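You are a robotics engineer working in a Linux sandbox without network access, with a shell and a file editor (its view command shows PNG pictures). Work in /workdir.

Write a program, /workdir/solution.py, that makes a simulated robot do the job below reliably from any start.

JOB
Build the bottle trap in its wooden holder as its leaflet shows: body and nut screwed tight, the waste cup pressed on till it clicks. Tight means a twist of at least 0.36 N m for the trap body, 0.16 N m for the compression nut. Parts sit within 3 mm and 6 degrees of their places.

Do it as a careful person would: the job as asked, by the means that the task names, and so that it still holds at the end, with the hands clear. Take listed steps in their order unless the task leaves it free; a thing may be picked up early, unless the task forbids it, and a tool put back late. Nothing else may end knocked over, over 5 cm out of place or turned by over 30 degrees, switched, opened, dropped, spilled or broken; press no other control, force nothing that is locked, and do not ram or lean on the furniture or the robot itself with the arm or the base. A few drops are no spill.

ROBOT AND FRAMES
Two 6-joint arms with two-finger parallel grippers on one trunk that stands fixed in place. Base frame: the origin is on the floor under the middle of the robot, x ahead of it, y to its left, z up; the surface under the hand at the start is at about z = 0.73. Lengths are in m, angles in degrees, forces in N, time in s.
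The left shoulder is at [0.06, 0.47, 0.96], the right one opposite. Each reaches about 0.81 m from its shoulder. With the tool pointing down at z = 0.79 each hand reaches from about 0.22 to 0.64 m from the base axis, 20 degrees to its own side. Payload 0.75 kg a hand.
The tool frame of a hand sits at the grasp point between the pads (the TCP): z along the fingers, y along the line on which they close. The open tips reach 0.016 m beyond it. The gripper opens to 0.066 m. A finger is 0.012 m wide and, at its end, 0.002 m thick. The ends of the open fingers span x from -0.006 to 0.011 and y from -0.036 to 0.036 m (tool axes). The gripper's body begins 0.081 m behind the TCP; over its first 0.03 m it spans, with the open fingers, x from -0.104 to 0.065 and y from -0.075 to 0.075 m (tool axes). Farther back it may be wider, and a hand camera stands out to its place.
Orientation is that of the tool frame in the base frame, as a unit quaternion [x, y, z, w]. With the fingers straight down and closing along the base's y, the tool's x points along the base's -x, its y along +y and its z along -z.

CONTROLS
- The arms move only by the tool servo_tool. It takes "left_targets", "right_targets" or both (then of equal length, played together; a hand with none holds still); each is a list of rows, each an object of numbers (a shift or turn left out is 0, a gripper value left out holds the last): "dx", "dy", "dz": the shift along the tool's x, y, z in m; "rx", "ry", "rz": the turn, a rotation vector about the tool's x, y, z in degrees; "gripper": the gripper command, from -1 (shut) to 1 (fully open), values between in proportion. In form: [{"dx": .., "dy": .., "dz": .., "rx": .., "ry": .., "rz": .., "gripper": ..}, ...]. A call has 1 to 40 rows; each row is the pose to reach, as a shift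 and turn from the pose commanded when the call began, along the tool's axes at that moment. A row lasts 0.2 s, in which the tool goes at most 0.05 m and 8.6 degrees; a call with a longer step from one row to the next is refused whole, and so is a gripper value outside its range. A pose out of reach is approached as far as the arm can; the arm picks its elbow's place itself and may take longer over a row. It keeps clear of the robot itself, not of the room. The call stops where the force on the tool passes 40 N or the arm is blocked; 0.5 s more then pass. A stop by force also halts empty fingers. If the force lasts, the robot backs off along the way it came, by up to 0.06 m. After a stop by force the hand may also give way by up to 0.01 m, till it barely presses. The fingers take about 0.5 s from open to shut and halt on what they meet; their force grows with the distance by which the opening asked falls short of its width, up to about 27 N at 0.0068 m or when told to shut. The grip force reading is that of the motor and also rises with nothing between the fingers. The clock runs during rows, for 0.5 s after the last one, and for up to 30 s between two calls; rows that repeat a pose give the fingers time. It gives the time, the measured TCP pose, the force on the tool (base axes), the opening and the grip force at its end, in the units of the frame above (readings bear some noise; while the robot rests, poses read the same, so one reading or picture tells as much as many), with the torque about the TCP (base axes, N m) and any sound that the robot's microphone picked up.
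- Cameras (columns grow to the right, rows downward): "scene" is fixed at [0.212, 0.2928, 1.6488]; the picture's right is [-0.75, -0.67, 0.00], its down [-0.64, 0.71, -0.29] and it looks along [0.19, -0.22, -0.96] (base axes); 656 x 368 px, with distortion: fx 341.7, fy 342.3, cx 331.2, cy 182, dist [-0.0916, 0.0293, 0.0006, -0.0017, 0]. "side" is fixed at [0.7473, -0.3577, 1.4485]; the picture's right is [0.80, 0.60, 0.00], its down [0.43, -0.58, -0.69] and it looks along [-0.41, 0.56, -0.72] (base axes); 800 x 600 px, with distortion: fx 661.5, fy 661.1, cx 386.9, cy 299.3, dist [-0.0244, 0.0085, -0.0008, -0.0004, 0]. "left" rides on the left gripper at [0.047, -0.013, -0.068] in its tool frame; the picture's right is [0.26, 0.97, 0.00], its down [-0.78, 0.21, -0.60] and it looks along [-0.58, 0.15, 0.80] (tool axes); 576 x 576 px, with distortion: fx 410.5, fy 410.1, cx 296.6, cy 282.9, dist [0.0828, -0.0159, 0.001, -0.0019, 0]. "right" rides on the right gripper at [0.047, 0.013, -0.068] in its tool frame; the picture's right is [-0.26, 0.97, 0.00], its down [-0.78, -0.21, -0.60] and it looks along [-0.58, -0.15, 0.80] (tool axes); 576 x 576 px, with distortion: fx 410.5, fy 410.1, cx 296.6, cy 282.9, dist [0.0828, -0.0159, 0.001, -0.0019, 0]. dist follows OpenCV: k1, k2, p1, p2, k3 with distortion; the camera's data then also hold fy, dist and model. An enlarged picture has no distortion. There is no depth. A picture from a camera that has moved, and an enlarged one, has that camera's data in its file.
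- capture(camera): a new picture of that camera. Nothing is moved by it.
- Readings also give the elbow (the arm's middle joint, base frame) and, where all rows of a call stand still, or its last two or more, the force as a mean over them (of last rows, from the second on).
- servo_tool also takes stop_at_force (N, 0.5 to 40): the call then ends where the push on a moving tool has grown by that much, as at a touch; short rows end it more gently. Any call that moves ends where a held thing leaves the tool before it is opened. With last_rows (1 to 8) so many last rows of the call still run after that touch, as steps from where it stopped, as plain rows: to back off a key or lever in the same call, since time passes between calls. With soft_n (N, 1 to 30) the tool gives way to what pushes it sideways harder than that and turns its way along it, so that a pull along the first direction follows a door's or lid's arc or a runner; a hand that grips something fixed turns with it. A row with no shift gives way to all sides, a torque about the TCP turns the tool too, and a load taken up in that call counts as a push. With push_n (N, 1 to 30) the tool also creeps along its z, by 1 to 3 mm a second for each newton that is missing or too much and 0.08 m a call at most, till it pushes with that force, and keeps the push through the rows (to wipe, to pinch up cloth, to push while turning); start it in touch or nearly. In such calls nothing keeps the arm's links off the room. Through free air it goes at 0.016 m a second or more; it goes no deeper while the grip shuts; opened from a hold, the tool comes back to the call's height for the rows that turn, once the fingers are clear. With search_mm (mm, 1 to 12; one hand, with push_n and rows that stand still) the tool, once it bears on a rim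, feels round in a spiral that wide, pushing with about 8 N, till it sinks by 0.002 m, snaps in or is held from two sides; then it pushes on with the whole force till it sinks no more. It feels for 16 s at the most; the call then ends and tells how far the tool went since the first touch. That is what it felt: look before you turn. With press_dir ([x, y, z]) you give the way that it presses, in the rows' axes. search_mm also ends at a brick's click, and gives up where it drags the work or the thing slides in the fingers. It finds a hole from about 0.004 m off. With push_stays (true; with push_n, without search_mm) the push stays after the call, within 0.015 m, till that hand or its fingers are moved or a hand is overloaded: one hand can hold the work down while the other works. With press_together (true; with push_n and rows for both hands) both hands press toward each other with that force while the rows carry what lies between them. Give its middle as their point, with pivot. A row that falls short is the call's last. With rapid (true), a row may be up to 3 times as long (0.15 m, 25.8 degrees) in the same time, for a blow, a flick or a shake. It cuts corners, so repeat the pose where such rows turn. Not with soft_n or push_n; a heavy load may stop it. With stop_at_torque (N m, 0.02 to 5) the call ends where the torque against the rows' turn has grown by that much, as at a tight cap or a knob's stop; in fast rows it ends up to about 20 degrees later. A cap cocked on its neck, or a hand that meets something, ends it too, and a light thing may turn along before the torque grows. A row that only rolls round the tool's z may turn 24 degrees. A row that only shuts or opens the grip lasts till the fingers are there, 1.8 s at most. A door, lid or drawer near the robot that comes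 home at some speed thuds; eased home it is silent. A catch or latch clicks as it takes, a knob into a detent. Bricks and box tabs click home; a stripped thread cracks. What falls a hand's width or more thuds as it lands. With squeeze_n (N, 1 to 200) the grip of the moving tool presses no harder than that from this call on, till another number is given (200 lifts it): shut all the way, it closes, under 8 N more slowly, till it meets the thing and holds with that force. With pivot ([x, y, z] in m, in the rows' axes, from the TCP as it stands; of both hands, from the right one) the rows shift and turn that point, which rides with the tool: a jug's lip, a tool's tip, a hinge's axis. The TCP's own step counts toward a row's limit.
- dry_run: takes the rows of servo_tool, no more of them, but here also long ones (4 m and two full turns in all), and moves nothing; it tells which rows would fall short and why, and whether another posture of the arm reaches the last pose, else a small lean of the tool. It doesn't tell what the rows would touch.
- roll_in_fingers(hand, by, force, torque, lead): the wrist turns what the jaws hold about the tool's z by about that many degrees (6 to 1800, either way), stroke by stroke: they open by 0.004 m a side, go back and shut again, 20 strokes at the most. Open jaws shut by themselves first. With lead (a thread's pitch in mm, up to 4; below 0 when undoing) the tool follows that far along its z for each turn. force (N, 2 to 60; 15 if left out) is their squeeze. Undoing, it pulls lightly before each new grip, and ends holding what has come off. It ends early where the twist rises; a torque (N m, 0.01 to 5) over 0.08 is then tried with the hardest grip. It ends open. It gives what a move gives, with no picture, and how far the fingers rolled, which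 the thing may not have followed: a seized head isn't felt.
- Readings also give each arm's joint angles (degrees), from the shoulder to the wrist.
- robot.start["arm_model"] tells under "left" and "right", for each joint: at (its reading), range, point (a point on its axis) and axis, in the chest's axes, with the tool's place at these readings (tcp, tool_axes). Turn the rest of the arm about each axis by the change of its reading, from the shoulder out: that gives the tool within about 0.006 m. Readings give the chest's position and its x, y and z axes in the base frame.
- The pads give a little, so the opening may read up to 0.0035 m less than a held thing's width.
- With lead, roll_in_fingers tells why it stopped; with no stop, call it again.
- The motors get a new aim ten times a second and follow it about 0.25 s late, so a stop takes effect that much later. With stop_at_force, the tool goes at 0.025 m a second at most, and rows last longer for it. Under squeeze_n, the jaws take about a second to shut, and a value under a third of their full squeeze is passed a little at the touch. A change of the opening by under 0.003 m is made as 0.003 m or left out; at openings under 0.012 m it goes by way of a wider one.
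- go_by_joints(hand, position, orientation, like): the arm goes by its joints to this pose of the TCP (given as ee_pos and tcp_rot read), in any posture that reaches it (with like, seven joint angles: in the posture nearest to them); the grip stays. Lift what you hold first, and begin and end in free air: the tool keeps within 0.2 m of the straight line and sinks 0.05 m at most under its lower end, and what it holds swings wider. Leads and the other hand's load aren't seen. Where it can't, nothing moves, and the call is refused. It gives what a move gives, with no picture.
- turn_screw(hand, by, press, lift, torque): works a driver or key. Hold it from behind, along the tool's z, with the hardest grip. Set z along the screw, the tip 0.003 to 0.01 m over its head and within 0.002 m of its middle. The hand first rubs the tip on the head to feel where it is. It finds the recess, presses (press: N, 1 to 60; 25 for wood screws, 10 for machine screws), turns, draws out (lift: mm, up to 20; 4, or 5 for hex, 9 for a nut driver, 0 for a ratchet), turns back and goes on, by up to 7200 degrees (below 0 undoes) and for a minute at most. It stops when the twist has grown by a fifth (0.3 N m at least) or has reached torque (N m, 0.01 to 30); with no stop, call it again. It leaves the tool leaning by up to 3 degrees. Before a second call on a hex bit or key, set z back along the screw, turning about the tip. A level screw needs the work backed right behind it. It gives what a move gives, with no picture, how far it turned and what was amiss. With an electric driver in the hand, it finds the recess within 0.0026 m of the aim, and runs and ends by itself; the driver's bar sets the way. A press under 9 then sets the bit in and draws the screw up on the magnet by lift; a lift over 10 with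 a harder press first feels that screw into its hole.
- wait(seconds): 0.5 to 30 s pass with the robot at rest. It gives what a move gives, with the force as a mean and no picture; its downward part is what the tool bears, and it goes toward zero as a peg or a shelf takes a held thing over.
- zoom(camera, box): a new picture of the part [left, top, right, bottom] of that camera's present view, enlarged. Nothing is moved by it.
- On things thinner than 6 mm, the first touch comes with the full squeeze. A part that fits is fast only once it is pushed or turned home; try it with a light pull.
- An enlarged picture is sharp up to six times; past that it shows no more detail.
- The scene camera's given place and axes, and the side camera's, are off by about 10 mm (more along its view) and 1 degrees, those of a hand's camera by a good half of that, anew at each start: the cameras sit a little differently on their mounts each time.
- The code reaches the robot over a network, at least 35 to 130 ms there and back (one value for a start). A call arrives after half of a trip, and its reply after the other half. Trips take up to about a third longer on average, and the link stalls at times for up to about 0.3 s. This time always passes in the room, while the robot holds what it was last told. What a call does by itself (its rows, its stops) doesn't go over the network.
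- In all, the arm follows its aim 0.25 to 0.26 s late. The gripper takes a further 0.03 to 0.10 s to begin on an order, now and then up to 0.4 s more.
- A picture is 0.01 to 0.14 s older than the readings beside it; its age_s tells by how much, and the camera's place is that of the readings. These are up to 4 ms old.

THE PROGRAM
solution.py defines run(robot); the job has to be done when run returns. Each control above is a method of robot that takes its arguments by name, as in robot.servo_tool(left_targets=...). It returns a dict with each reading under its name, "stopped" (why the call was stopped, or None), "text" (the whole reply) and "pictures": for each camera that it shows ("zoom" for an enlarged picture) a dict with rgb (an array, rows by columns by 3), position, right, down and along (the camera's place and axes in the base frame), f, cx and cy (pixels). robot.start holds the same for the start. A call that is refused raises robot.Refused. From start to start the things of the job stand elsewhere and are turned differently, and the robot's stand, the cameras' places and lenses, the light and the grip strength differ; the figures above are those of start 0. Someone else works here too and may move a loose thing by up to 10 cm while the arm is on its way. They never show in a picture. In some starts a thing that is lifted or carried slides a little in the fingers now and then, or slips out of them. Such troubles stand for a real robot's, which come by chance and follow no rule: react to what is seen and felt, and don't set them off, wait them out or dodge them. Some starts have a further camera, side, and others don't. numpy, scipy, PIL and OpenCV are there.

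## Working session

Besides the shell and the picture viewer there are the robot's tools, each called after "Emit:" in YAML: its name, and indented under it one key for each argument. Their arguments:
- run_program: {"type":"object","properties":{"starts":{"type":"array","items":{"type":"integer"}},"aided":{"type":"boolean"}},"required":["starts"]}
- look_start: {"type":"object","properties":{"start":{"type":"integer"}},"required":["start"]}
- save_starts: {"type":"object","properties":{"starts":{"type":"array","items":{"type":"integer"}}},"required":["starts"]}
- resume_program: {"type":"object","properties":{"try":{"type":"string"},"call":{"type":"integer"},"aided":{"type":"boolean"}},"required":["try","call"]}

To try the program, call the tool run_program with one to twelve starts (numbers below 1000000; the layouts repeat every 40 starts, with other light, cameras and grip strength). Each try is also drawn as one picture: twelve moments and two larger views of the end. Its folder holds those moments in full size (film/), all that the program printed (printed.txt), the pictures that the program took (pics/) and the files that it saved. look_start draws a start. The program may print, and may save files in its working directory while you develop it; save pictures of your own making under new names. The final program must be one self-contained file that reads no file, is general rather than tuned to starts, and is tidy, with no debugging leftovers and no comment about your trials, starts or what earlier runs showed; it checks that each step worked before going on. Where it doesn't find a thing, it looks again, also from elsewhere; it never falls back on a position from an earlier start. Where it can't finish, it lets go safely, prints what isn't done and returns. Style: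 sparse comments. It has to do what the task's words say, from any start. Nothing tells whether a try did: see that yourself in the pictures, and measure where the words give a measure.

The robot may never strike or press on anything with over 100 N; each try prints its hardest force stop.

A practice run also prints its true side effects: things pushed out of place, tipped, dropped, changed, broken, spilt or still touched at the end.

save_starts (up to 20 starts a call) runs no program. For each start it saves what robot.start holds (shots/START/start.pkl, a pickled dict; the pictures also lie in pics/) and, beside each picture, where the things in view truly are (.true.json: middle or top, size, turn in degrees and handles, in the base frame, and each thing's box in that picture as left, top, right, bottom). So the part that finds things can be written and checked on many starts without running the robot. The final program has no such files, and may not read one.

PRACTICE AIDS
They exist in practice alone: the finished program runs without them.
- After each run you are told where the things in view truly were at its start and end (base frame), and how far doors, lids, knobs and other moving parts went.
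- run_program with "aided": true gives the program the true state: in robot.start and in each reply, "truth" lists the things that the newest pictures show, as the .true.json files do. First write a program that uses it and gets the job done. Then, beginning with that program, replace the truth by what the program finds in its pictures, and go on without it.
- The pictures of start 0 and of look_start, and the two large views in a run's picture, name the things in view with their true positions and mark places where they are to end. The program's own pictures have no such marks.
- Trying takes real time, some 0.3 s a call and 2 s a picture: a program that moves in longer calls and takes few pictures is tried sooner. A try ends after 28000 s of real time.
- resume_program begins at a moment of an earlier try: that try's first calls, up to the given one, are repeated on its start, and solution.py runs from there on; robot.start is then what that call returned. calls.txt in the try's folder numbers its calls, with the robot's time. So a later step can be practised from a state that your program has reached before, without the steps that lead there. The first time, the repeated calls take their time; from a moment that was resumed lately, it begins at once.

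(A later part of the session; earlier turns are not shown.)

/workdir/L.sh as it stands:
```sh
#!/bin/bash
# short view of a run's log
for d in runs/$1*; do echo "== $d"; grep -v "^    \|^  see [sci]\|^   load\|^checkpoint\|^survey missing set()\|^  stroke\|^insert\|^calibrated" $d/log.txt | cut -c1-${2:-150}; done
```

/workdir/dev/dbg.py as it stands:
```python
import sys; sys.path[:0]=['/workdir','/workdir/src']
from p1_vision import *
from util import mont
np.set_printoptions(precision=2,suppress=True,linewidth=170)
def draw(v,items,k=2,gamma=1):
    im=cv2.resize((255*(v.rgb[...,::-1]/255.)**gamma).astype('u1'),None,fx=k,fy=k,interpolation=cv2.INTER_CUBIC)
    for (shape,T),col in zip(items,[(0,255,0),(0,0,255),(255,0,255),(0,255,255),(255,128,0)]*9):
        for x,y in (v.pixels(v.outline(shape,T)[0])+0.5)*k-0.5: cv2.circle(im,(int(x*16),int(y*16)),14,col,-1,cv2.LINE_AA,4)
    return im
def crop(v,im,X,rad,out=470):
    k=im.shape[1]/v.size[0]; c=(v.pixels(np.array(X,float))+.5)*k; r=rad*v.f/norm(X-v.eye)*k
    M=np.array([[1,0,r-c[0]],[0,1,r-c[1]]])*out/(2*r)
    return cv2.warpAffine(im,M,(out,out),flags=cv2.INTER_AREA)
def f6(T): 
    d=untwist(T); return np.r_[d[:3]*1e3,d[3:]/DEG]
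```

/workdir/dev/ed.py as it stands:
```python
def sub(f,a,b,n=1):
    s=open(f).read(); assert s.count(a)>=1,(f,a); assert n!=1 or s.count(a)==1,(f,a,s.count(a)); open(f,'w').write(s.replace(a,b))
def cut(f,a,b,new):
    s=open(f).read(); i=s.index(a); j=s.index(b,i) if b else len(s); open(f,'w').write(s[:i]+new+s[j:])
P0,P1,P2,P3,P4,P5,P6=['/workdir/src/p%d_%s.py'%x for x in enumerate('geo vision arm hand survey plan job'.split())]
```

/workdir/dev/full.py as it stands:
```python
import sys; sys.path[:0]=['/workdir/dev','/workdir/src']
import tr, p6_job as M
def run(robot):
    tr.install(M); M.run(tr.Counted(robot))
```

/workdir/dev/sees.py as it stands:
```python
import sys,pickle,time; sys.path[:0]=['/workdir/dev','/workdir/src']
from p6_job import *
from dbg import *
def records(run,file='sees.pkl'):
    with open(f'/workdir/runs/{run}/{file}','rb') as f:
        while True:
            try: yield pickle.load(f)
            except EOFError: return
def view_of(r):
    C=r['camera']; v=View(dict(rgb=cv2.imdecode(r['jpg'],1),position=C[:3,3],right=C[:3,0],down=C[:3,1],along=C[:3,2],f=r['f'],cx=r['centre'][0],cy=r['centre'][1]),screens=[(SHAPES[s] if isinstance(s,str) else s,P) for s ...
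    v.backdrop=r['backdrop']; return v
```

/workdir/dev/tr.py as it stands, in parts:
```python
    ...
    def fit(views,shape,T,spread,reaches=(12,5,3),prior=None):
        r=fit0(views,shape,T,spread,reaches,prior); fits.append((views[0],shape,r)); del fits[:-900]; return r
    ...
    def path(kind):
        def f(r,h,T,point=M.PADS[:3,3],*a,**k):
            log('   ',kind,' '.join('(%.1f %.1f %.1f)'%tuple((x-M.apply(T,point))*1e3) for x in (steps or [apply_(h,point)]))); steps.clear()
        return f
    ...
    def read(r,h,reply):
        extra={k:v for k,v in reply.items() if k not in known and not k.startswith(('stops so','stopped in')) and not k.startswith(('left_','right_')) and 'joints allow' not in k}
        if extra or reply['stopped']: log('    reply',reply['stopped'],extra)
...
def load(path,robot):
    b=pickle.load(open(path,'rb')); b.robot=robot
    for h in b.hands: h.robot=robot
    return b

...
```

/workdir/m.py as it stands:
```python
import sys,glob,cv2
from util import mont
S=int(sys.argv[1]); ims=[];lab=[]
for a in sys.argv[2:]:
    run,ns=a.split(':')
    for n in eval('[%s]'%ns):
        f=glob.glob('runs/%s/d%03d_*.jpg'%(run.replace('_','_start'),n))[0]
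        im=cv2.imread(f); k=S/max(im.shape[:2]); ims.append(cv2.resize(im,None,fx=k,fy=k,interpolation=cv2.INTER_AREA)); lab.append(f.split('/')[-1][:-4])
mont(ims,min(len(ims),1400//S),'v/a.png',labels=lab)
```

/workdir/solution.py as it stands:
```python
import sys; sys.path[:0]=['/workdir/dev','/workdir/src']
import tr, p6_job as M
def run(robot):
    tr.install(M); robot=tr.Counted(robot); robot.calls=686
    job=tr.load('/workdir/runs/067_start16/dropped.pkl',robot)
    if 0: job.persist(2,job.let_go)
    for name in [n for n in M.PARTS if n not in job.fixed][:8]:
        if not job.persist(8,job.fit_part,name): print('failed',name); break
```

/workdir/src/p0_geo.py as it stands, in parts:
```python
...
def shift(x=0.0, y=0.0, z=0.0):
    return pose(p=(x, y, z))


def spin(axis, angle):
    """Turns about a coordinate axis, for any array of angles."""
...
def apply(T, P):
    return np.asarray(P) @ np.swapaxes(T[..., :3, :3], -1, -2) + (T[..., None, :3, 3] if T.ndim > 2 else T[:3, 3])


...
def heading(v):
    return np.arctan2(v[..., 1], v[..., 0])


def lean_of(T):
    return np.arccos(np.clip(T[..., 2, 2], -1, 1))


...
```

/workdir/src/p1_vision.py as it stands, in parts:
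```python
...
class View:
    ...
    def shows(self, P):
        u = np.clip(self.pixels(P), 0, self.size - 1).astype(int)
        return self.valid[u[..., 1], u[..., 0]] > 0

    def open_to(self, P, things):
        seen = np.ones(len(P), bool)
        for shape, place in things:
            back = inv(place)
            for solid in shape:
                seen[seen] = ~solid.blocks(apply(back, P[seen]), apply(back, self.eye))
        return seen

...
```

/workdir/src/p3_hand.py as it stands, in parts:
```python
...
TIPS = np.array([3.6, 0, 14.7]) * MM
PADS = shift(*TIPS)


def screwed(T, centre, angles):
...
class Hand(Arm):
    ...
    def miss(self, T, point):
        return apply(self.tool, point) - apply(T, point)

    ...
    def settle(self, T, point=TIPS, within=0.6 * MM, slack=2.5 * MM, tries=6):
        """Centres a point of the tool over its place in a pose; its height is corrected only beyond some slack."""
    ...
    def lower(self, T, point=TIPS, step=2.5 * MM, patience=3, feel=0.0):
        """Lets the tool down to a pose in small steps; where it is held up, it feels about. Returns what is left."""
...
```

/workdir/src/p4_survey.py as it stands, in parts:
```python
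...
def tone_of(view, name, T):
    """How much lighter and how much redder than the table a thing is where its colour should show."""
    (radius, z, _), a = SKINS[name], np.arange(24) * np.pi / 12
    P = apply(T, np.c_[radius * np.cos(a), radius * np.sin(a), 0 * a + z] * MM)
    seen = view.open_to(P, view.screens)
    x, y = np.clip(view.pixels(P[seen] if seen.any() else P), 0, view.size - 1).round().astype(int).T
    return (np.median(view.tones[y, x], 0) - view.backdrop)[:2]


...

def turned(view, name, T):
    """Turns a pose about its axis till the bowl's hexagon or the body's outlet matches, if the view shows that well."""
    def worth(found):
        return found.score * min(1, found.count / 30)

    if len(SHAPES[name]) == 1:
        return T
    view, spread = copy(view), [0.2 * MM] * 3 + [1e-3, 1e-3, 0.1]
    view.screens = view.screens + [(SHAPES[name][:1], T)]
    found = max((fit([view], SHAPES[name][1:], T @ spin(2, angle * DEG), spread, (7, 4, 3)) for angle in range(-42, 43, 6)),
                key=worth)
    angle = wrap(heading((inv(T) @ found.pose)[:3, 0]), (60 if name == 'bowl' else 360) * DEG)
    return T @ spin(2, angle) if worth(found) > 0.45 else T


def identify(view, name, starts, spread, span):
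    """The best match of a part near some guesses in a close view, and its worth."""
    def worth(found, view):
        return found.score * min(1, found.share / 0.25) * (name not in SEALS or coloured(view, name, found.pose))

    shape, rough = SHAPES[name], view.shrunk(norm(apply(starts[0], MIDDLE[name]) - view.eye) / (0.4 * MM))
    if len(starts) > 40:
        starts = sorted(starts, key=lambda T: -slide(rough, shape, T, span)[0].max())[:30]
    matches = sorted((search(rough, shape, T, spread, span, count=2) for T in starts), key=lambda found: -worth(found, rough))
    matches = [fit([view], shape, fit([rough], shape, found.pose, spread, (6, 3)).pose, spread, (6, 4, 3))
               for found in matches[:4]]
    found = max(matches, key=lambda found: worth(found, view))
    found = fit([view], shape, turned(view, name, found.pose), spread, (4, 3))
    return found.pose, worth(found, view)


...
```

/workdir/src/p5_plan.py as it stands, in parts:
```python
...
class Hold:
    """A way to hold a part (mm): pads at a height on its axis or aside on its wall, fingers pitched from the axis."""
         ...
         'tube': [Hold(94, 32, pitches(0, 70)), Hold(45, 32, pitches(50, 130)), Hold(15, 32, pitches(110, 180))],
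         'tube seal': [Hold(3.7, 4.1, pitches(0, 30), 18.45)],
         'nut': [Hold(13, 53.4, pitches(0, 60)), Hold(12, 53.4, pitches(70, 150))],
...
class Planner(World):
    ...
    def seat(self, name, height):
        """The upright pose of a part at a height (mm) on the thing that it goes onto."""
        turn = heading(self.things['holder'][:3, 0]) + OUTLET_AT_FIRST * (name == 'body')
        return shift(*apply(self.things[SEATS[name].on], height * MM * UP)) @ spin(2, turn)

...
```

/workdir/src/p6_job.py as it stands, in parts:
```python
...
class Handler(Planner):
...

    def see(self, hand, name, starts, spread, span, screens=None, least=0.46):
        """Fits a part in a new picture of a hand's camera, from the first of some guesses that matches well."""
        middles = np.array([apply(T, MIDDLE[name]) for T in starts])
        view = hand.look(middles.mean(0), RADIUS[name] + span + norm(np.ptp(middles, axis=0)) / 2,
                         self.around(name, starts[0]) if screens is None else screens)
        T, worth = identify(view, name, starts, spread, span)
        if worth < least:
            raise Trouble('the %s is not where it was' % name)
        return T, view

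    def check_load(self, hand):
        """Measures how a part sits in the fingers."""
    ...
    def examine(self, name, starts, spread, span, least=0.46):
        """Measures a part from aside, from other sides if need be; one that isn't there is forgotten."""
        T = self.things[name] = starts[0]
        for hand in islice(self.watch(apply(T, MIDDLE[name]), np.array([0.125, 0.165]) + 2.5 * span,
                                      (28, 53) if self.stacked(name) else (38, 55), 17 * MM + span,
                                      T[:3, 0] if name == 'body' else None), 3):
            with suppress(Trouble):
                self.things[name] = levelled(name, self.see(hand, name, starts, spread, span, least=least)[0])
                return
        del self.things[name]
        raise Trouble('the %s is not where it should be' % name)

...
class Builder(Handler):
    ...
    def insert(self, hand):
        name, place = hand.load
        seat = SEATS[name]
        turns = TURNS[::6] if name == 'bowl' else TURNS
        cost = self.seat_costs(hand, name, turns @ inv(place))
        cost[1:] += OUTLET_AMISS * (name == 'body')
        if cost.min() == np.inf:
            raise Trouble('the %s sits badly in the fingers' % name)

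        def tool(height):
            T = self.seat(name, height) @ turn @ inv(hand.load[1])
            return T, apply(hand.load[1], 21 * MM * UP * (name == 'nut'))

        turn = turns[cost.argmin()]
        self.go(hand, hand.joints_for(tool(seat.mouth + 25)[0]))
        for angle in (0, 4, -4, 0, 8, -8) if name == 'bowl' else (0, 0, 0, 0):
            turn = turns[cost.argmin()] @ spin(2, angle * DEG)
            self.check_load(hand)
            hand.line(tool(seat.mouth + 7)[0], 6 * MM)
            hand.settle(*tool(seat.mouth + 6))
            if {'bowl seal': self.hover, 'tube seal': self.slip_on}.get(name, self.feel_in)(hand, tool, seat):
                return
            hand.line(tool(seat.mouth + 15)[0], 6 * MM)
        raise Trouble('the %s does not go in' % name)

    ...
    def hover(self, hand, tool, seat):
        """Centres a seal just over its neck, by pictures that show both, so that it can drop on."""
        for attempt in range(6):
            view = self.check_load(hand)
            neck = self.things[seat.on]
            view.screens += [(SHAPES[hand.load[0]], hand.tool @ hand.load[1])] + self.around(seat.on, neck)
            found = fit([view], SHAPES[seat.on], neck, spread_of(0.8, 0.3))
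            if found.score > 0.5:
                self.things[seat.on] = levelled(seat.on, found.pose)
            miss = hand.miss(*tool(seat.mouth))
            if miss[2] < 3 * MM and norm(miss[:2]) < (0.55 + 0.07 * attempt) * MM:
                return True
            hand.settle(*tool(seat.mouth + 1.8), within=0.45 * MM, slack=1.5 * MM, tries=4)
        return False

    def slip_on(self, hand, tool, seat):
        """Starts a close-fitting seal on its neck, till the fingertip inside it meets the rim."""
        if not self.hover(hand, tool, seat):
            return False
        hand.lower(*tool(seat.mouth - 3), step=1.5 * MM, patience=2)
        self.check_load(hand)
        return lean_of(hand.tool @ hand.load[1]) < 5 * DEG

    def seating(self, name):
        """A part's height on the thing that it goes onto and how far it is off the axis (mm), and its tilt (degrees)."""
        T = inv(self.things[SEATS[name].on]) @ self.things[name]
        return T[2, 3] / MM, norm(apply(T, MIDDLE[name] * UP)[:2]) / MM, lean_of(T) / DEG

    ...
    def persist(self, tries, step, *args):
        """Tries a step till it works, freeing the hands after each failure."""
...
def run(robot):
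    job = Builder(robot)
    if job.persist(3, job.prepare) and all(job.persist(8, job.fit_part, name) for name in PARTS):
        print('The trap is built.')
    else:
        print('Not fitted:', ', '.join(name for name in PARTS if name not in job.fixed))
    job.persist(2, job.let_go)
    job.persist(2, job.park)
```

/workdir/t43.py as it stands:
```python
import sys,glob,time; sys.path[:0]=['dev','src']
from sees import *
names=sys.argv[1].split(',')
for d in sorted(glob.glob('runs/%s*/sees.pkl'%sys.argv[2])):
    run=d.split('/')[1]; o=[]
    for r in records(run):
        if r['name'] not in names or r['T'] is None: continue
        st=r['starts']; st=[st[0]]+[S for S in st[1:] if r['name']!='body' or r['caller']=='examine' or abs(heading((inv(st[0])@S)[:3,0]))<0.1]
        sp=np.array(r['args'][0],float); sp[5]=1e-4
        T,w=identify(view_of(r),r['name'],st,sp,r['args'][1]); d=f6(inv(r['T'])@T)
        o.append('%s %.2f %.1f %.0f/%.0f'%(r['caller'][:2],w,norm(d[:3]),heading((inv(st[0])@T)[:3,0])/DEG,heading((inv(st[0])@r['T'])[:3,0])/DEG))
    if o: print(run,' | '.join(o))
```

```bash
cd /workdir && awk '/^take body/{f=1} f{print} /inspect body/{if(f)exit}' runs/070_start16/log.txt | cut -c1-220; awk '/^take tube seal/{f=1} f{print} /checkpoint tube seal/{exit}' runs/070_start16/log.txt | grep "lower\|slip_on\|load w\|settle" | cut -c1-200; python m.py 345 070_16:19,20,21,22,41,43,44,54
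```

```text
take body right w 42 lean 58 [-46.   61.   65.7  19.4 108.9 154.7] t=843 c=808
  see spot body d [-0.2  0.9  0.2  0.4 -0.   1. ] at [ 285.6 -303.8  760.2] lean 90.5 0.73 445 sh 0.81 #18 tone -0.03 -0.14
  see spot body d [ 0.1  0.4  0.1  0.1  0.  -0. ] at [ 285.6 -303.6  760.6] lean 90.6 0.71 666 sh 0.95 #19 tone -0.43 -0.12
    settle (0.9 0.6 0.1)
    lower (0.8 2.0 0.6) (0.0 0.7 1.7) (0.3 -0.7 -1.2)
    settle (0.3 -0.7 -0.4)
    lower (0.3 -0.7 -1.4)
    grip 0.0 -> 39.9 28N
  see check_load body d [ 0.3 -0.2 -0.7 -0.4 -0.8 29.9] at [ 285.4 -304.3  806.4] lean 90.3 0.73 375 sh 0.81 #20 tone -0.27 -0.13
   load w 39.9 [-44.1  -0.9  71.7] yaw 128.8
insert body t=872 c=825
  see check_load body d [-0.4 -0.3  0.2 -0.2  0.3 -0. ] at [470.1 -59.1 827.8] lean 0.2 0.78 356 sh 0.81 #21 tone -0.12 -0.13
   load w 39.9 [-43.7  -0.9  71.9] yaw 102.5
    settle (0.6 0.9 2.1) (-0.4 -0.5 0.5) (-2.0 -0.2 -2.4) (-0.0 0.1 -2.1)
    lower (-0.2 -0.8 4.9) (-0.6 -0.9 2.5) (2.5 2.2 0.9) (-1.1 -1.3 -2.4)
    lower (-1.1 -1.3 -2.4)
    lower (1.2 -0.0 -0.6)
    grip 53.9 -> 53.8 0N
  see examine body d [  0.8   0.1   0.    0.8  -0.7 -30.4] at [470.9 -61.  791.1] lean 0.6 0.67 572 sh 1.00 #22 tone 0.10 -0.15
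  inspect body [52.6  1.9  0. ] t=906 c=844
    settle (0.7 0.0 0.1)
    lower (1.1 -0.3 2.2) (0.9 0.1 0.2) (0.8 0.4 0.1) (0.1 1.0 -1.2)
    settle (0.1 1.0 -0.4)
    lower (0.1 1.0 -1.4)
   load w 3.6 [  0.2 -18.2  17.4] yaw 0.1
   load w 3.6 [ -0.1 -18.2  17.6] yaw 169.6
    settle (0.3 -0.2 0.0)
   load w 3.6 [ -0.1 -18.2  17.6] yaw 168.9
    settle (-0.1 -0.8 1.0) (-0.8 0.9 0.3) (0.7 -1.0 -1.8) (0.8 -0.6 -0.4)
   load w 3.6 [ -0.2 -18.1  17.7] yaw 169.4
    lower (-0.0 0.4 2.9) (0.8 -0.3 3.3) (-0.7 -0.2 3.2)
   load w 3.6 [ -0.3 -18.1  17.7] yaw 168.9
  slip_on True [-0.7 -0.7  0. ] lean 0.4 tips 2.0
    settle (0.7 0.8 0.8)
    lower (0.1 0.1 3.5) (-0.3 -0.3 1.9) (-0.5 -0.7 -1.1)
    settle (-0.5 -0.7 -0.3)
    lower (-0.5 -0.7 -1.3)
   load w 3.3 [ 5.2 18.1 19. ] yaw 162.2
   load w 3.3 [ 5.3 18.1 18.7] yaw 89.4
    settle (0.4 0.1 -0.7)
   load w 3.3 [ 5.4 18.1 18.6] yaw 89.1
    settle (-0.2 0.3 0.8)
   load w 3.3 [ 5.3 18.1 18.5] yaw 89.2
    lower (-0.5 0.8 3.0) (0.4 0.1 2.3) (0.9 0.4 2.3)
   load w 3.3 [ 5.4 18.1 18.5] yaw 89.1
  slip_on True [ 0.5 -0.7 -0.7] lean 0.1 tips 2.0
```

View /workdir/v/a.png

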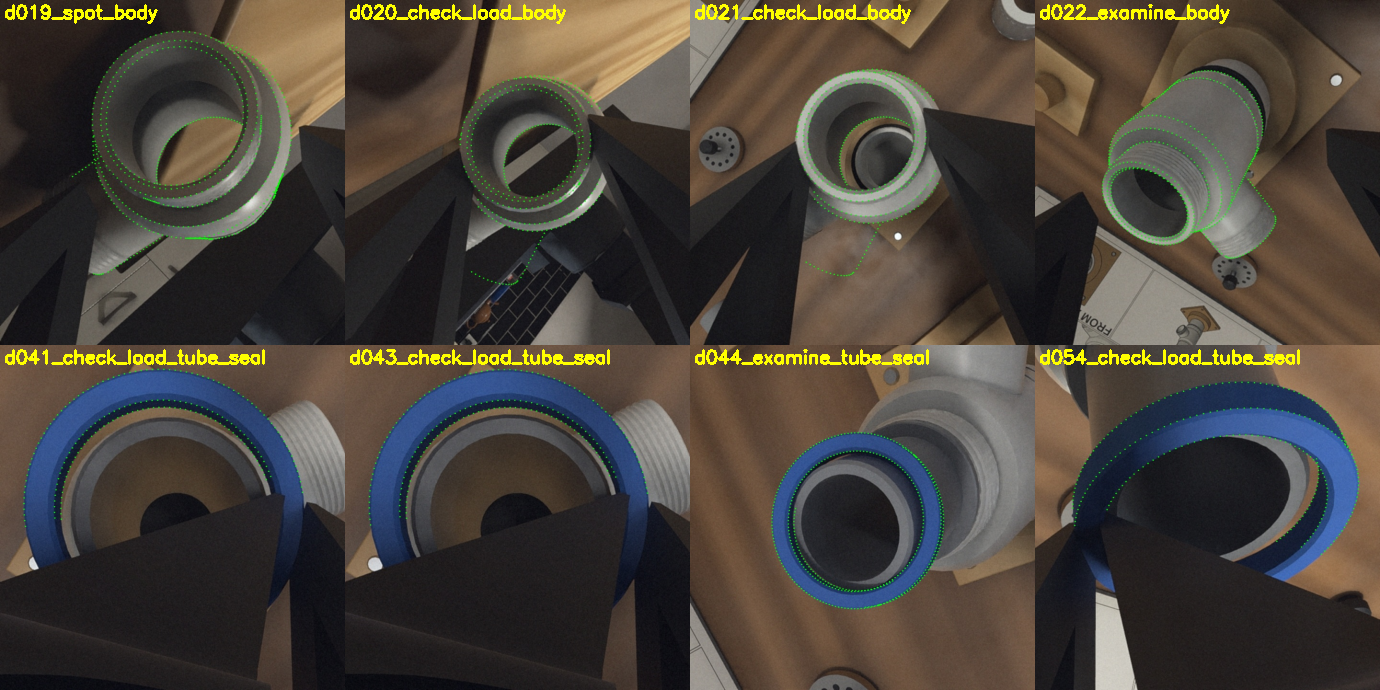

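```bash
cd /workdir && cat > e.py <<'EOF'
import sys; sys.path[:0]=['dev']
from ed import *
cut(P4,"def turned(","def identify(",'''def turned(view, name, T, most):
    """Turns a pose about its axis till the bowl's hexagon or the body's outlet matches, if the view shows that well."""
    def worth(found):
        return found.score * min(1, found.count / 30)

    if len(SHAPES[name]) == 1:
        return T
    view, spread = copy(view), [0.2 * MM] * 3 + [1e-3, 1e-3, 0.1]
    view.screens = view.screens + [(SHAPES[name][:1], T)]
    angles = np.arange(-30, 30, 6) if name == 'bowl' else np.arange(-most, most + 1, 6)
    found = max((fit([view], SHAPES[name][1:], T @ turn, spread, (7, 4, 3)) for turn in spin(2, angles * DEG)), key=worth)
    return T @ spin(2, heading((inv(T) @ found.pose)[:3, 0])) if worth(found) > 0.45 else T


''')
sub(P4,'''def identify(view, name, starts, spread, span):
    """The best match of a part near some guesses in a close view, and its worth."""''','''def identify(view, name, starts, spread, span, turn):
    """The best match of a part in a close view, up to a span and a turn (degrees) from some guesses, and its worth."""''')
sub(P4,"turned(view, name, found.pose)","turned(view, name, found.pose, turn)")
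sub(P6,"screens=None, least=0.46):","screens=None, turn=6, least=0.46):")
sub(P6,"identify(view, name, starts, spread, span)","identify(view, name, starts, spread, span, turn)")
sub(P6,"span, least=least)","span, turn=42, least=least)")
cut(P6,"        hand.lower(*tool(seat.mouth - 3), step=1.5","    def seating(",'''        depth = min(apply(inv(hand.load[1]), TIP_CORNERS)[:, 2].min() / MM, 3)
        left = hand.lower(*tool(seat.mouth - depth - 0.5), step=1.5 * MM, patience=6, feel=0.3 * MM)
        self.check_load(hand)
        return left < 1.5 * MM and lean_of(hand.tool @ hand.load[1]) < 5 * DEG

''')
sub(P3,"PADS = shift(*TIPS)\n","PADS = shift(*TIPS)\nTIP_CORNERS = np.array([[-0.5, 0, 16], [7.8, 0, 16]]) * MM\n")
sub(P5,"'tube seal': [Hold(3.7, 4.1,","'tube seal': [Hold(4, 4.1,")
sub(P6,"job.persist(8, job.fit_part","job.persist(10, job.fit_part")
sub('t43.py',"r['args'][1])","r['args'][1],42 if r['caller'][:2] in('ex','in') else 6)")
EOF
python e.py; cp dev/full.py solution.py; sed -i 's/\^  see \[sci\]/^  see [scie]\\|^   neck/' L.sh; cat L.sh
```

```text
#!/bin/bash
# short view of a run's log
for d in runs/$1*; do echo "== $d"; grep -v "^    \|^  see [scie]\|^   neck\|^   load\|^checkpoint\|^survey missing set()\|^  stroke\|^insert\|^calibrated" $d/log.txt | cut -c1-${2:-150}; done
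```

Emit:
run_program:
  starts: [14,15,19]

```text
start 14: the program ran to its end; ended at 1463 s after 950 calls; force stops 0; side effects: none; picture: runs/071_start14/film.png
truly, at the start (base frame, m): trap bowl middle [0.576, 0.095, 0.76], turned -44.0 degrees; bowl seal middle [0.312, -0.027, 0.746], turned -92.0 degrees; inlet tube middle [0.326, -0.329, 0.782], turned -57.0 degrees; tube seal middle [0.31, -0.107, 0.747], turned -92.0 degrees; basket strainer middle [0.362, 0.106, 0.744], turned 73.0 degrees; trap body middle [0.613, -0.073, 0.756], turned 146.0 degrees; compression nut middle [0.658, -0.275, 0.742], turned -36.0 degrees; waste cup middle [0.427, -0.229, 0.749], turned -90.0 degrees; soap tank middle [0.36, 0.21, 0.753], turned -90.0 degrees; seal rest middle [0.311, -0.062, 0.737], turned -2.0 degrees; drip dish middle [0.445, 0.21, 0.738], turned -90.0 degrees; bristle head middle [0.54, 0.21, 0.749], turned -90.0 degrees; tank cap middle [0.615, 0.21, 0.739], turned -90.0 degrees; tube stand middle [0.575, -0.235, 0.747], turned -90.0 degrees
truly, at the end (base frame, m): trap bowl middle [0.485, -0.11, 0.768], turned -33.0 degrees; bowl seal middle [0.485, -0.109, 0.784], turned 4.0 degrees; inlet tube middle [0.485, -0.109, 0.853], turned -125.0 degrees; tube seal middle [0.485, -0.109, 0.872], turned -156.0 degrees; basket strainer middle [0.485, -0.11, 0.929], turned 25.0 degrees; trap body middle [0.485, -0.121, 0.826], turned -89.0 degrees; compression nut middle [0.485, -0.11, 0.867], turned -166.0 degrees; waste cup middle [0.485, -0.109, 0.911], turned -138.0 degrees; plate divider middle [0.425, -0.68, 0.778], turned -90.0 degrees; plate divider middle [0.465, -0.68, 0.778], turned -90.0 degrees; green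 tea towel middle [0.451, 0.559, 0.754], its own corners [[0.445, 0.577, 0.733], [0.539, 0.449, 0.745], [0.37, 0.484, 0.733], [0.411, 0.692, 0.733]], 23% lying open; plate divider middle [0.505, -0.68, 0.778], turned -90.0 degrees; divider block middle [0.505, -0.68, 0.741], turned -90.0 degrees; plate divider middle [0.545, -0.68, 0.778], turned -90.0 degrees
Trouble: the bowl seal is not where it was
The trap is built.

start 15: the program ran to its end; ended at 1400 s after 893 calls; force stops 0; side effects: none; picture: runs/071_start15/film.png
truly, at the start (base frame, m): trap bowl middle [0.341, 0.298, 0.76], turned -128.0 degrees; bowl seal middle [0.343, 0.197, 0.746], turned -97.0 degrees; inlet tube middle [0.434, 0.051, 0.79], turned 6.0 degrees; tube seal middle [0.334, 0.118, 0.747], turned -97.0 degrees; basket strainer middle [0.601, 0.223, 0.744], turned -159.0 degrees; trap body middle [0.566, 0.129, 0.758], turned -174.0 degrees; compression nut middle [0.401, -0.055, 0.742], turned 65.0 degrees; waste cup middle [0.608, 0.044, 0.749], turned 96.0 degrees; seal rest middle [0.339, 0.163, 0.737], turned -7.0 degrees; soap tank middle [0.36, 0.41, 0.753], turned -90.0 degrees; drip dish middle [0.445, 0.41, 0.738], turned -90.0 degrees; tube stand middle [0.575, -0.035, 0.747], turned -90.0 degrees; bristle head middle [0.54, 0.41, 0.749], turned -90.0 degrees; tank cap middle [0.615, 0.41, 0.739], turned -90.0 degrees
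truly, at the end (base frame, m): trap bowl middle [0.485, 0.09, 0.768], turned -33.0 degrees; bowl seal middle [0.486, 0.09, 0.784], turned 26.0 degrees; inlet tube middle [0.485, 0.089, 0.853], turned 168.0 degrees; tube seal middle [0.486, 0.089, 0.872], turned -68.0 degrees; basket strainer middle [0.484, 0.089, 0.929], turned -149.0 degrees; trap body middle [0.485, 0.079, 0.826], turned -90.0 degrees; compression nut middle [0.485, 0.09, 0.867], turned -98.0 degrees; waste cup middle [0.485, 0.089, 0.911], turned 27.0 degrees; plate divider middle [0.425, -0.48, 0.778], turned -90.0 degrees; green tea towel middle [0.451, 0.759, 0.754], its own corners [[0.445, 0.777, 0.733], [0.539, 0.649, 0.745], [0.37, 0.684, 0.733], [0.411, 0.892, 0.733]], 23% lying open; soap tank middle [0.36, 0.41, 0.753], turned -90.0 degrees; plate divider middle [0.465, -0.48, 0.778], turned -90.0 degrees; plate divider middle [0.505, -0.48, 0.778], turned -90.0 degrees
Trouble: the tube seal has missed its seat
The trap is built.

start 19: the program ran to its end; ended at 1328 s after 894 calls; force stops 0; side effects: none; picture: runs/071_start19/film.png
truly, at the start (base frame, m): trap bowl middle [0.549, 0.053, 0.76], turned 40.0 degrees; bowl seal middle [0.319, 0.158, 0.746], turned -93.0 degrees; inlet tube middle [0.403, 0.015, 0.782], turned 66.0 degrees; tube seal middle [0.315, 0.078, 0.747], turned -93.0 degrees; basket strainer middle [0.367, 0.303, 0.744], turned 76.0 degrees; trap body middle [0.541, 0.238, 0.756], turned -127.0 degrees; compression nut middle [0.432, -0.079, 0.742], turned -119.0 degrees; waste cup middle [0.306, -0.041, 0.749], turned 124.0 degrees; tube stand middle [0.525, -0.035, 0.747], turned -90.0 degrees; seal rest middle [0.317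, 0.123, 0.737], turned -3.0 degrees; soap tank middle [0.31, 0.41, 0.753], turned -90.0 degrees; drip dish middle [0.395, 0.41, 0.738], turned -90.0 degrees; bristle head middle [0.49, 0.41, 0.749], turned -90.0 degrees; tank cap middle [0.565, 0.41, 0.739], turned -90.0 degrees
truly, at the end (base frame, m): trap bowl middle [0.435, 0.09, 0.768], turned -33.0 degrees; bowl seal middle [0.434, 0.09, 0.784], turned 10.0 degrees; inlet tube middle [0.436, 0.09, 0.853], turned 106.0 degrees; tube seal middle [0.436, 0.09, 0.872], turned 40.0 degrees; basket strainer middle [0.435, 0.09, 0.929], turned 139.0 degrees; trap body middle [0.435, 0.078, 0.826], turned -88.0 degrees; compression nut middle [0.435, 0.09, 0.867], turned 53.0 degrees; waste cup middle [0.436, 0.09, 0.911], turned 136.0 degrees; plate divider middle [0.375, -0.48, 0.778], turned -90.0 degrees; green tea towel middle [0.401, 0.759, 0.754], its own corners [[0.395, 0.777, 0.733], [0.489, 0.649, 0.745], [0.32, 0.684, 0.733], [0.361, 0.892, 0.733]], 23% lying open; plate divider middle [0.415, -0.48, 0.778], turned -90.0 degrees; soap tank middle [0.31, 0.41, 0.753], turned -90.0 degrees; plate divider middle [0.455, -0.48, 0.778], turned -90.0 degrees; plate divider middle [0.495, -0.48, 0.778], turned -90.0 degrees; divider block middle [0.455, -0.48, 0.741], turned -90.0 degrees; drip dish middle [0.395, 0.41, 0.738], turned -90.0 degrees
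The trap is built.
```

```bash
cd /workdir && for s in 14 15 19; do echo == $s; grep "!!\|seek\|sought\|set down\|slip_on\|inspect tube seal\|inspect bowl\|FAIL" runs/071_start$s/log.txt | cut -c1-150 | head -40; done
```

```text
== 14
  inspect bowl [8.9 1.2 0. ] t=284 c=140
  see FAIL check_load bowl seal 0.86 90 #19
   !! check_load: the bowl seal is not where it was
  see FAIL check_load bowl seal 0.86 240 #20
   !! check_load: the bowl seal is not where it was
set down bowl seal t=350 c=193
  inspect bowl seal [44.1  0.6  0. ] t=463 c=288
set down body t=493 c=311
  slip_on True [ 1.2 -0.4 -1.2] lean 0.3 tips 0.8
  inspect tube seal [97.5  0.3 20.2] t=955 c=613
  inspect tube seal [68.   1.4  0. ] t=986 c=637
== 15
set down tube t=234 c=100
set down cup t=285 c=133
  inspect bowl [8.  0.7 0. ] t=375 c=192
  inspect bowl seal [44.1  0.5  0. ] t=438 c=237
  slip_on True [ 0.9 -0.9 -0.7] lean 0.2 tips 0.9
  inspect tube seal [99.6  1.1 18.1] t=895 c=539
   !! fit_part: the tube seal has missed its seat
  inspect tube seal [99.6  1.  18.1] t=903 c=545
  slip_on True [-0.   0.1 -0.4] lean 0.3 tips 2.5
  inspect tube seal [67.9  0.8  0. ] t=961 c=594
== 19
seek cup t=203 c=95
  sought cup True t=213 c=110
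  inspect bowl [8.7 0.6 0. ] t=277 c=149
  inspect bowl seal [50.1  0.8 12.3] t=339 c=204
  inspect bowl seal [43.6  1.2  0. ] t=360 c=220
  slip_on False [ 1.2 -0.5  0.8] lean 0.3 tips 1.9
  slip_on True [ 0.3 -0.3  2. ] lean 0.1 tips 2.1
  inspect tube seal [67.6  0.8  5.2] t=867 c=576
```

```bash
cd /workdir && awk '/^take tube seal/{f=1} f{print} /checkpoint tube seal/{exit}' runs/071_start19/log.txt | cut -c1-170; echo; awk '/^take tube seal/{f=1} f{print} /checkpoint tube seal/{exit}' runs/071_start15/log.txt | grep "lower\|slip_on\|load w\|settle\|neck" | cut -c1-200;  awk '/^take bowl seal/{f=1} f{print} /set down bowl seal/{exit}' runs/071_start14/log.txt | cut -c1-170; python m.py 345 071_14:15,17,19,20
```

```text
take tube seal left w 4 lean 0 [ 58.4  43.   83.6  -4.   53.2 -74.2] t=758 c=491
  see spot tube seal d [ 0.2 -0.1  0.1 -0.5  0.9 -0. ] at [323.5  59.1 744.6] lean 1.0 0.88 460 sh 1.00 #36 tone -0.08 -0.93
  see spot tube seal d [-0.4  0.1  0.2 -0.2  0.5 -0. ] at [323.2  59.3 744.8] lean 0.5 0.93 328 sh 0.73 #37 tone -0.03 -0.92
    settle (-0.1 -0.5 -0.7)
    lower (0.1 -0.0 -0.3)
    settle (0.1 -0.0 0.5)
    lower (0.1 -0.0 -0.5)
    grip 0.0 -> 3.6 32N
  see check_load tube seal d [ 0.4  0.5  0.3 -0.6  1.9 -0.1] at [324.8  58.5 793. ] lean 2.0 0.92 246 sh 0.55 #38 tone -0.05 -0.90
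   load w 3.6 [  3.3 -18.   17.8] yaw -0.4
insert tube seal t=782 c=505
  see check_load tube seal d [ 0.   0.  -0.2 -0.  -0.6  0. ] at [441.9  75.2 927.4] lean 0.5 0.90 247 sh 0.55 #39 tone -0.22 -0.88
   load w 3.6 [  3.3 -18.   18.1] yaw 151.4
    settle (-1.0 -1.1 0.1) (0.8 -0.1 -1.0) (1.1 -0.3 -0.8) (-0.2 -0.6 -1.4) (0.5 0.0 -2.2)
  see check_load tube seal d [ 0.   0.   0.   0.  -0.2  0.2] at [443.9  74.7 909.9] lean 0.2 0.91 249 sh 0.55 #40 tone -0.23 -0.90
   load w 3.4 [  3.3 -18.   18.1] yaw 151.6
   neck d [ 0.4  0.3  0.3 -0.1 -0.   0. ] top [444.2  74.9 906.8] 0.78 213 #41
    settle (-0.3 -0.2 1.4)
  see check_load tube seal d [-0.  -0.  -0.   0.1  0.   0. ] at [443.1  75.  908.6] lean 0.4 0.91 249 sh 0.55 #42 tone -0.26 -0.90
   load w 3.4 [  3.3 -18.   18.1] yaw 151.6
   neck d [ 0.2 -0.3 -0.3 -0.1 -0.  -0. ] top [444.4  74.9 906.5] 0.78 252 #43
    settle (0.3 0.3 -0.1)
  see check_load tube seal d [ 0.  -0.   0.  -0.1 -0.   0. ] at [444.   75.4 909.1] lean 0.3 0.91 249 sh 0.55 #44 tone -0.19 -0.91
   load w 3.4 [  3.3 -18.   18. ] yaw 151.2
   neck d [ 0.2  0.1 -0.  -0.  -0.1  0. ] top [444.2  74.9 906.5] 0.80 201 #45
    lower (-0.3 -0.1 4.7) (-0.1 0.3 4.9) (0.0 -0.4 1.8) (-0.1 -1.0 1.9) (-0.2 -0.4 1.9) (0.5 -0.8 1.8) (0.4 -0.3 1.7) (0.2 -0.4 1.6) (1.0 -0.8 1.7)
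  see check_load tube seal d [ 0.   0.   0.  -0.  -0.   0.2] at [445.4  74.4 907.2] lean 0.3 0.91 249 sh 0.55 #46 tone -0.24 -0.89
   load w 3.4 [  3.3 -18.   18. ] yaw 151.5
  slip_on False [ 1.2 -0.5  0.8] lean 0.3 tips 1.9
  see check_load tube seal d [-0.  -0.  -0.1  0.1  0.2 -0. ] at [441.8  76.8 922.6] lean 0.3 0.90 249 sh 0.55 #47 tone -0.31 -0.89
   load w 3.4 [  3.3 -18.   18.1] yaw 151.1
    settle (-1.4 -0.8 -0.3) (0.0 1.4 0.1) (-0.6 2.4 -2.4) (0.2 -1.6 -3.0) (0.1 1.3 -1.3) (-0.1 0.2 -1.0)
  see check_load tube seal d [ 0.   0.   0.1 -0.  -0.2  0. ] at [444.5  75.2 911.6] lean 0.1 0.91 249 sh 0.55 #48 tone -0.21 -0.89
   load w 3.4 [  3.3 -18.   18. ] yaw 151.2
   neck d [ 0.2 -0.   0.1 -0.1 -0.1 -0. ] top [444.1  74.9 906.6] 0.80 173 #49
    settle (0.5 0.3 3.8) (-0.2 -0.9 1.4) (-0.2 -0.5 1.0) (0.1 0.2 -0.6)
  see check_load tube seal d [ 0.  -0.  -0.  -0.   0.   0.6] at [444.2  74.8 910. ] lean 0.2 0.91 248 sh 0.55 #50 tone -0.23 -0.89
   load w 3.4 [  3.3 -17.9  18.1] yaw 151.8
   neck d [ 0.1 -0.2  0.1 -0.1 -0.1 -0. ] top [444.1  74.9 906.7] 0.80 194 #51
    settle (0.1 -0.1 1.5)
  see check_load tube seal d [-0.   0.  -0.   0.1  0.   0.2] at [444.4  75.2 910.1] lean 0.3 0.92 248 sh 0.55 #52 tone -0.19 -0.90
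   load w 3.4 [  3.3 -18.   18.1] yaw 152.0
   neck d [ 0.3 -0.2 -0.  -0.1 -0.1 -0. ] top [444.1  74.9 906.7] 0.80 184 #53
    settle (-0.0 -0.6 1.3) (0.1 0.8 0.1) (-0.3 0.5 0.7) (-0.4 0.2 -0.2)
  see check_load tube seal d [ 0.  -0.   0.  -0.1 -0.   0. ] at [444.1  75.5 909.4] lean 0.3 0.91 248 sh 0.55 #54 tone -0.20 -0.90
   load w 3.4 [  3.3 -18.   18.1] yaw 151.4
   neck d [ 0.5 -0.2 -0.1 -0.  -0.1  0. ] top [444.4  75.  906.6] 0.80 199 #55
    lower (-0.6 -0.0 3.6) (0.3 -0.9 3.6) (-0.1 1.3 1.4) (1.6 -0.9 1.7) (-0.3 -0.5 1.5) (-0.2 -1.0 1.6) (1.0 -0.8 1.5) (0.9 -0.6 1.4) (0.1 -0.1 1.3)
  see check_load tube seal d [-0.   0.  -0.   0.1 -0.   0. ] at [444.7  74.7 908.6] lean 0.1 0.91 248 sh 0.55 #56 tone -0.20 -0.89
   load w 3.4 [  3.3 -18.   18.1] yaw 151.0
  slip_on True [ 0.3 -0.3  2. ] lean 0.1 tips 2.1
    grip 17.4 -> 17.5 0N
  see examine tube seal d [  1.4  -0.1 -39.4   1.4  -4.9  -0.1] at [443.4  75.4 869.2] lean 5.2 0.69 241 sh 0.60 #57 tone -0.49 -0.81
  inspect tube seal [67.6  0.8  5.2] t=867 c=576
checkpoint tube seal call 576

    settle (-0.2 -0.6 -0.2)
    lower (-0.2 0.3 0.2) (-0.1 0.7 -1.4)
    settle (-0.1 0.7 -0.6)
    lower (-0.1 0.7 -1.6)
   load w 3.5 [  3.3 -18.1  17.2] yaw -0.1
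   load w 3.5 [  3.4 -18.   17.4] yaw 100.5
    settle (0.7 0.1 0.4) (0.8 0.1 0.3) (-0.6 1.2 -0.8) (-2.3 0.7 -2.3) (1.1 -0.0 -1.1) (0.3 0.4 -1.0)
   load w 3.5 [  3.4 -18.   17.5] yaw 100.3
   neck d [ 0.2 -0.   0.1  0.1 -0.1 -0. ] top [491.4  69.  906.4] 0.84 150 #43
    settle (-0.9 -1.3 3.3) (-0.2 -1.1 2.9) (1.2 0.2 2.6) (0.3 0.5 0.9)
   load w 3.5 [  3.4 -18.   17.6] yaw 99.8
   neck d [-0.  -0.1  0.1  0.   0.  -0. ] top [491.4  69.2 906.5] 0.81 161 #45
    lower (0.2 0.5 0.4) (-0.1 0.3 0.4) (1.3 -2.6 0.9) (0.4 -0.8 0.1) (1.5 0.1 0.0) (0.1 0.1 0.2) (1.1 -1.0 0.5)
   load w 3.5 [  3.4 -18.   17.6] yaw 100.2
  slip_on True [ 0.9 -0.9 -0.7] lean 0.2 tips 0.9
    settle (-0.2 0.4 0.8)
    lower (0.2 0.5 -0.3)
    settle (0.2 0.5 0.5)
    lower (0.2 0.5 -0.5)
   load w 3.7 [ 4.5 18.1 19. ] yaw 98.6
   load w 3.7 [ 4.5 18.1 18.9] yaw 30.1
    settle (0.0 0.5 -0.1)
   load w 3.6 [ 4.5 18.1 18.9] yaw 29.9
   neck d [ 0.3  0.6 -0.1  0.1 -0.1  0. ] top [491.1  68.8 906.4] 0.83 166 #54
    settle (-1.5 0.7 -2.2) (1.6 -1.0 1.4) (-0.4 1.2 0.3) (-1.9 -0.3 0.6)
   load w 3.6 [ 4.5 18.1 18.9] yaw 30.0
   neck d [ 0.3  0.2 -0.1  0.1 -0.1  0. ] top [491.   68.8 906.4] 0.82 154 #56
    settle (1.9 -0.5 1.2) (1.0 -0.5 0.7) (0.6 -0.5 1.0) (0.5 0.6 0.2)
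   load w 3.6 [ 4.5 18.1 18.9] yaw 30.0
   neck d [ 0.2  0.  -0.2  0.1 -0.1 -0. ] top [490.9  68.8 906.2] 0.83 165 #58
    lower (-0.8 0.1 0.7) (0.5 -0.9 1.1) (-0.6 0.1 0.7) (0.3 0.4 0.9) (0.6 -0.8 0.6) (0.6 -2.0 0.9) (0.5 -0.3 0.6)
   load w 3.6 [ 4.5 18.1 18.9] yaw 30.1
  slip_on True [-0.   0.1 -0.4] lean 0.3 tips 2.5
take bowl seal right w 4 lean 0 [-59.2  49.9  70.    3.   59.8  29.6] t=294 c=148
  see spot bowl seal d [-0.4  0.2  0.9 -0.1  0.1  0. ] at [336.5 -23.2 744.9] lean 0.2 0.86 415 sh 0.69 #7 tone -0.76 -0.20
  see spot bowl seal d [ 0.2 -0.3  0.2 -0.1  0.3  0. ] at [336.7 -23.4 745.1] lean 0.3 0.81 454 sh 0.65 #8 tone -0.76 -0.20
    settle (-0.9 -0.6 -1.0)
    lower (-0.2 0.7 1.4) (0.1 0.5 -0.7)
    settle (0.1 0.5 0.1)
    lower (0.1 0.5 -0.9)
    grip 0.0 -> 4.0 30N
  see check_load bowl seal d [0.7 1.3 0.2 0.2 0.4 0. ] at [337.2 -23.4 789.3] lean 0.4 0.83 238 sh 0.34 #9 tone -0.81 -0.20
   load w 3.8 [ 3.2 27.2 15.8] yaw 0.5
insert bowl seal t=316 c=163
  see check_load bowl seal d [-0.4 -0.9  0.3 -4.8  2.2 -0.2] at [ 512.3 -101.5  824.3] lean 5.1 0.78 209 sh 0.31 #10 tone -0.31 -0.15
   load w 3.8 [ 4.1 27.6 15.5] yaw -88.6
    settle (0.4 0.1 1.6)
  see check_load bowl seal d [ 0.4  0.8 -0.3  4.8 -2.3 -0.1] at [ 514.4 -102.5  806.1] lean 5.6 0.84 238 sh 0.34 #11 tone -0.48 -0.16
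   load w 3.8 [ 3.3 27.2 15.9] yaw -88.5
   neck d [-1.1  0.3 -0.3 -0.1  0.1 -0. ] top [ 512.2 -101.8  798.6] 0.82 294 #12
    settle (-1.4 0.6 1.0) (0.3 0.2 0.5)
  see check_load bowl seal d [-0.4 -0.8  0.4 -4.4  1.9 -0.2] at [ 512.3 -100.8  801.3] lean 4.7 0.75 212 sh 0.31 #13 tone -0.30 -0.15
   load w 3.8 [ 4.  27.5 15.5] yaw -88.8
   neck d [ 0.  -0.   0.2 -0.1  0.1  0. ] top [ 512.3 -101.7  798.8] 0.82 343 #14
    settle (0.7 -0.5 1.5) (1.4 0.0 2.3) (0.2 1.6 2.6) (0.1 1.4 2.6)
  see check_load bowl seal d [ 0.4  0.8 -0.4  4.4 -2.  -0.1] at [ 513.4 -100.8  803.4] lean 4.9 0.84 238 sh 0.34 #15 tone -0.40 -0.15
   load w 3.8 [ 3.3 27.2 16. ] yaw -88.6
   neck d [ 0.1 -0.2 -0.2 -0.   0.1 -0. ] top [ 512.5 -101.9  798.5] 0.84 322 #16
    settle (-0.3 0.3 0.9)
  see check_load bowl seal d [ 0.  0. -0. -0. -0.  0.] at [ 512.5 -101.1  803.3] lean 0.2 0.86 239 sh 0.35 #17 tone -0.22 -0.15
   load w 3.8 [ 3.2 27.2 16. ] yaw -88.6
   neck d [-0.2  0.2  0.2 -0.1  0.1  0. ] top [ 512.5 -101.6  798.7] 0.84 350 #18
    settle (-0.6 -0.5 1.2) (-0.2 -1.2 0.3) (-0.3 -0.4 -1.0)
  see FAIL check_load bowl seal 0.86 90 #19
   !! check_load: the bowl seal is not where it was
checkpoint trouble188 call 188
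let go [None, 'bowl seal']
    grip 0.0 -> 3.8 30N
  see FAIL check_load bowl seal 0.86 240 #20
   !! check_load: the bowl seal is not where it was
set down bowl seal t=350 c=193
```

View /workdir/v/a.png

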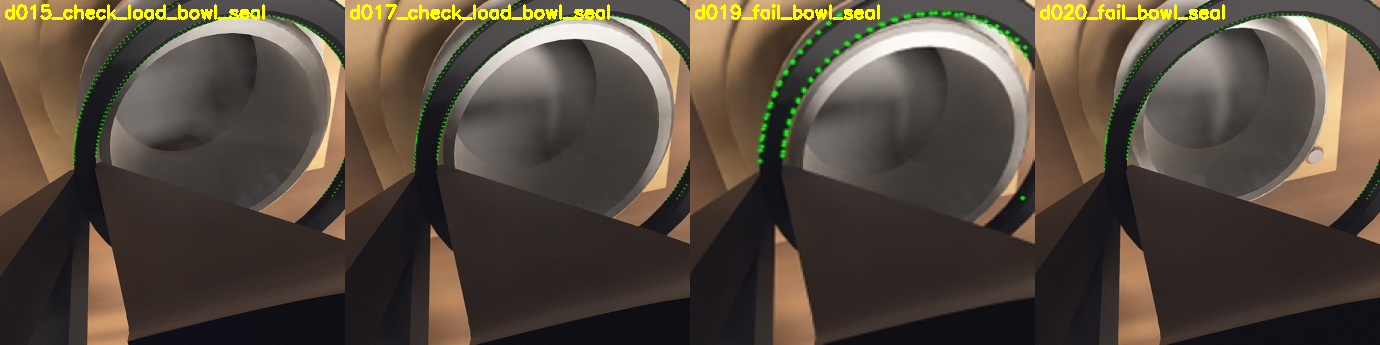

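```bash
cd /workdir && cat > e.py <<'EOF'
import sys; sys.path[:0]=['dev']
from ed import *
sub(P6,"""            if {'bowl seal': self.hover, 'tube seal': self.slip_on}.get(name, self.feel_in)(hand, tool, seat):
""","""            if (self.hover if name in SEALS else self.feel_in)(hand, tool, seat):
""")
cut(P6,"    def slip_on(","    def seating(","")
sub(P3,"TIP_CORNERS = np.array([[-0.5, 0, 16], [7.8, 0, 16]]) * MM\n","")
sub(P5,"'tube seal': [Hold(4, 4.1,","'tube seal': [Hold(3.2, 4.1,")
sub(P6,"""            miss = hand.miss(*tool(seat.mouth))
            if miss[2] < 3 * MM and norm""","""            miss = hand.miss(*tool(seat.mouth + 4))
            if abs(miss[2]) < 2 * MM and norm""")
sub(P6,"hand.settle(*tool(seat.mouth + 1.8), within","hand.settle(*tool(seat.mouth + 4), within")
sub(P4,"    seen = view.open_to(P, view.screens)\n","    seen = view.shows(P) & view.open_to(P, view.screens)\n")
EOF
python e.py; cat > t44.py <<'EOF'
import sys,glob,time; sys.path[:0]=['dev','src']
from sees import *
import collections
for name in SEALS:
  out=collections.defaultdict(list); sh=collections.defaultdict(list)
  for d in sorted(glob.glob('runs/05[69]*/sees.pkl')+glob.glob('runs/06[57]*/sees.pkl')+glob.glob('runs/07*/sees.pkl')):
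    run=d.split('/')[1]; L=open(d.replace('sees.pkl','log.txt')).read().split('\n')
    for r in records(run):
        if r['name']!=name or r['T'] is None: continue
        v=view_of(r); out[r['caller']].append(tone_of(v,name,r['T']))
    side=None
    for i,l in enumerate(L):
        if l.startswith('take '+name): side=l.split()[3]; first=True
        if l.startswith('  see check_load '+name) and first:
            first=False; y=float(L[i+1].split('[')[1].split(']')[0].split()[1]); sh[side,y>0].append(float(l.split(' sh ')[1].split()[0]))
  for k,x in out.items(): x=np.array(x); print(name,k,len(x),np.percentile(x,[0,10,50,90,100],axis=0).T.ravel())
  print(dict(sh))
EOF
python t44.py; python - <<'EOF'
import sys,pickle; sys.path[:0]=['/workdir/dev','/workdir/src']
import glob; print(sorted(glob.glob('/workdir/runs/071_start19/pics/*'))[:6])
EOF
```

```text
bowl seal spot 40 [-0.88 -0.8  -0.6  -0.47 -0.38 -0.45 -0.43 -0.36 -0.21 -0.15]
bowl seal check_load 104 [-0.94 -0.79 -0.65 -0.36 -0.23 -0.47 -0.4  -0.34 -0.16 -0.14]
bowl seal inspect 15 [-0.84 -0.82 -0.68 -0.46 -0.42 -0.47 -0.43 -0.38 -0.27 -0.2 ]
bowl seal examine 6 [-0.72 -0.71 -0.63 -0.46 -0.44 -0.42 -0.41 -0.36 -0.23 -0.16]
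{('right', True): [0.57, 0.62, 0.58, 0.36, 0.34], ('right', False): [0.56, 0.51, 0.5, 0.44], ('left', False): [0.59, 0.54, 0.51, 0.45, 0.63, 0.59, 0.46, 0.59], ('left', True): [0.45]}
tube seal spot 48 [-0.58 -0.45 -0.22  0.    0.1  -1.13 -1.05 -0.95 -0.84 -0.77]
tube seal check_load 131 [-0.72 -0.57 -0.25  0.05  0.18 -1.09 -1.07 -0.99 -0.83 -0.66]
tube seal inspect 27 [-0.57 -0.51 -0.3  -0.02  0.04 -1.11 -1.07 -0.98 -0.82 -0.77]
tube seal examine 10 [-0.49 -0.41 -0.2   0.06  0.07 -1.13 -1.12 -0.99 -0.84 -0.81]
{('right', True): [0.64, 0.51, 0.58, 0.55, 0.54, 0.54, 0.55, 0.57, 0.53], ('right', False): [0.51, 0.48, 0.54], ('left', False): [0.6, 0.59, 0.67, 0.54, 0.49, 0.47, 0.48, 0.55], ('left', True): [0.53, 0.57, 0.46]}
['/workdir/runs/071_start19/pics/000_left.json', '/workdir/runs/071_start19/pics/000_left.png', '/workdir/runs/071_start19/pics/000_right.json', '/workdir/runs/071_start19/pics/000_right.png', '/workdir/runs/071_start19/pics/000_scene.json', '/workdir/runs/071_start19/pics/000_scene.png']
```

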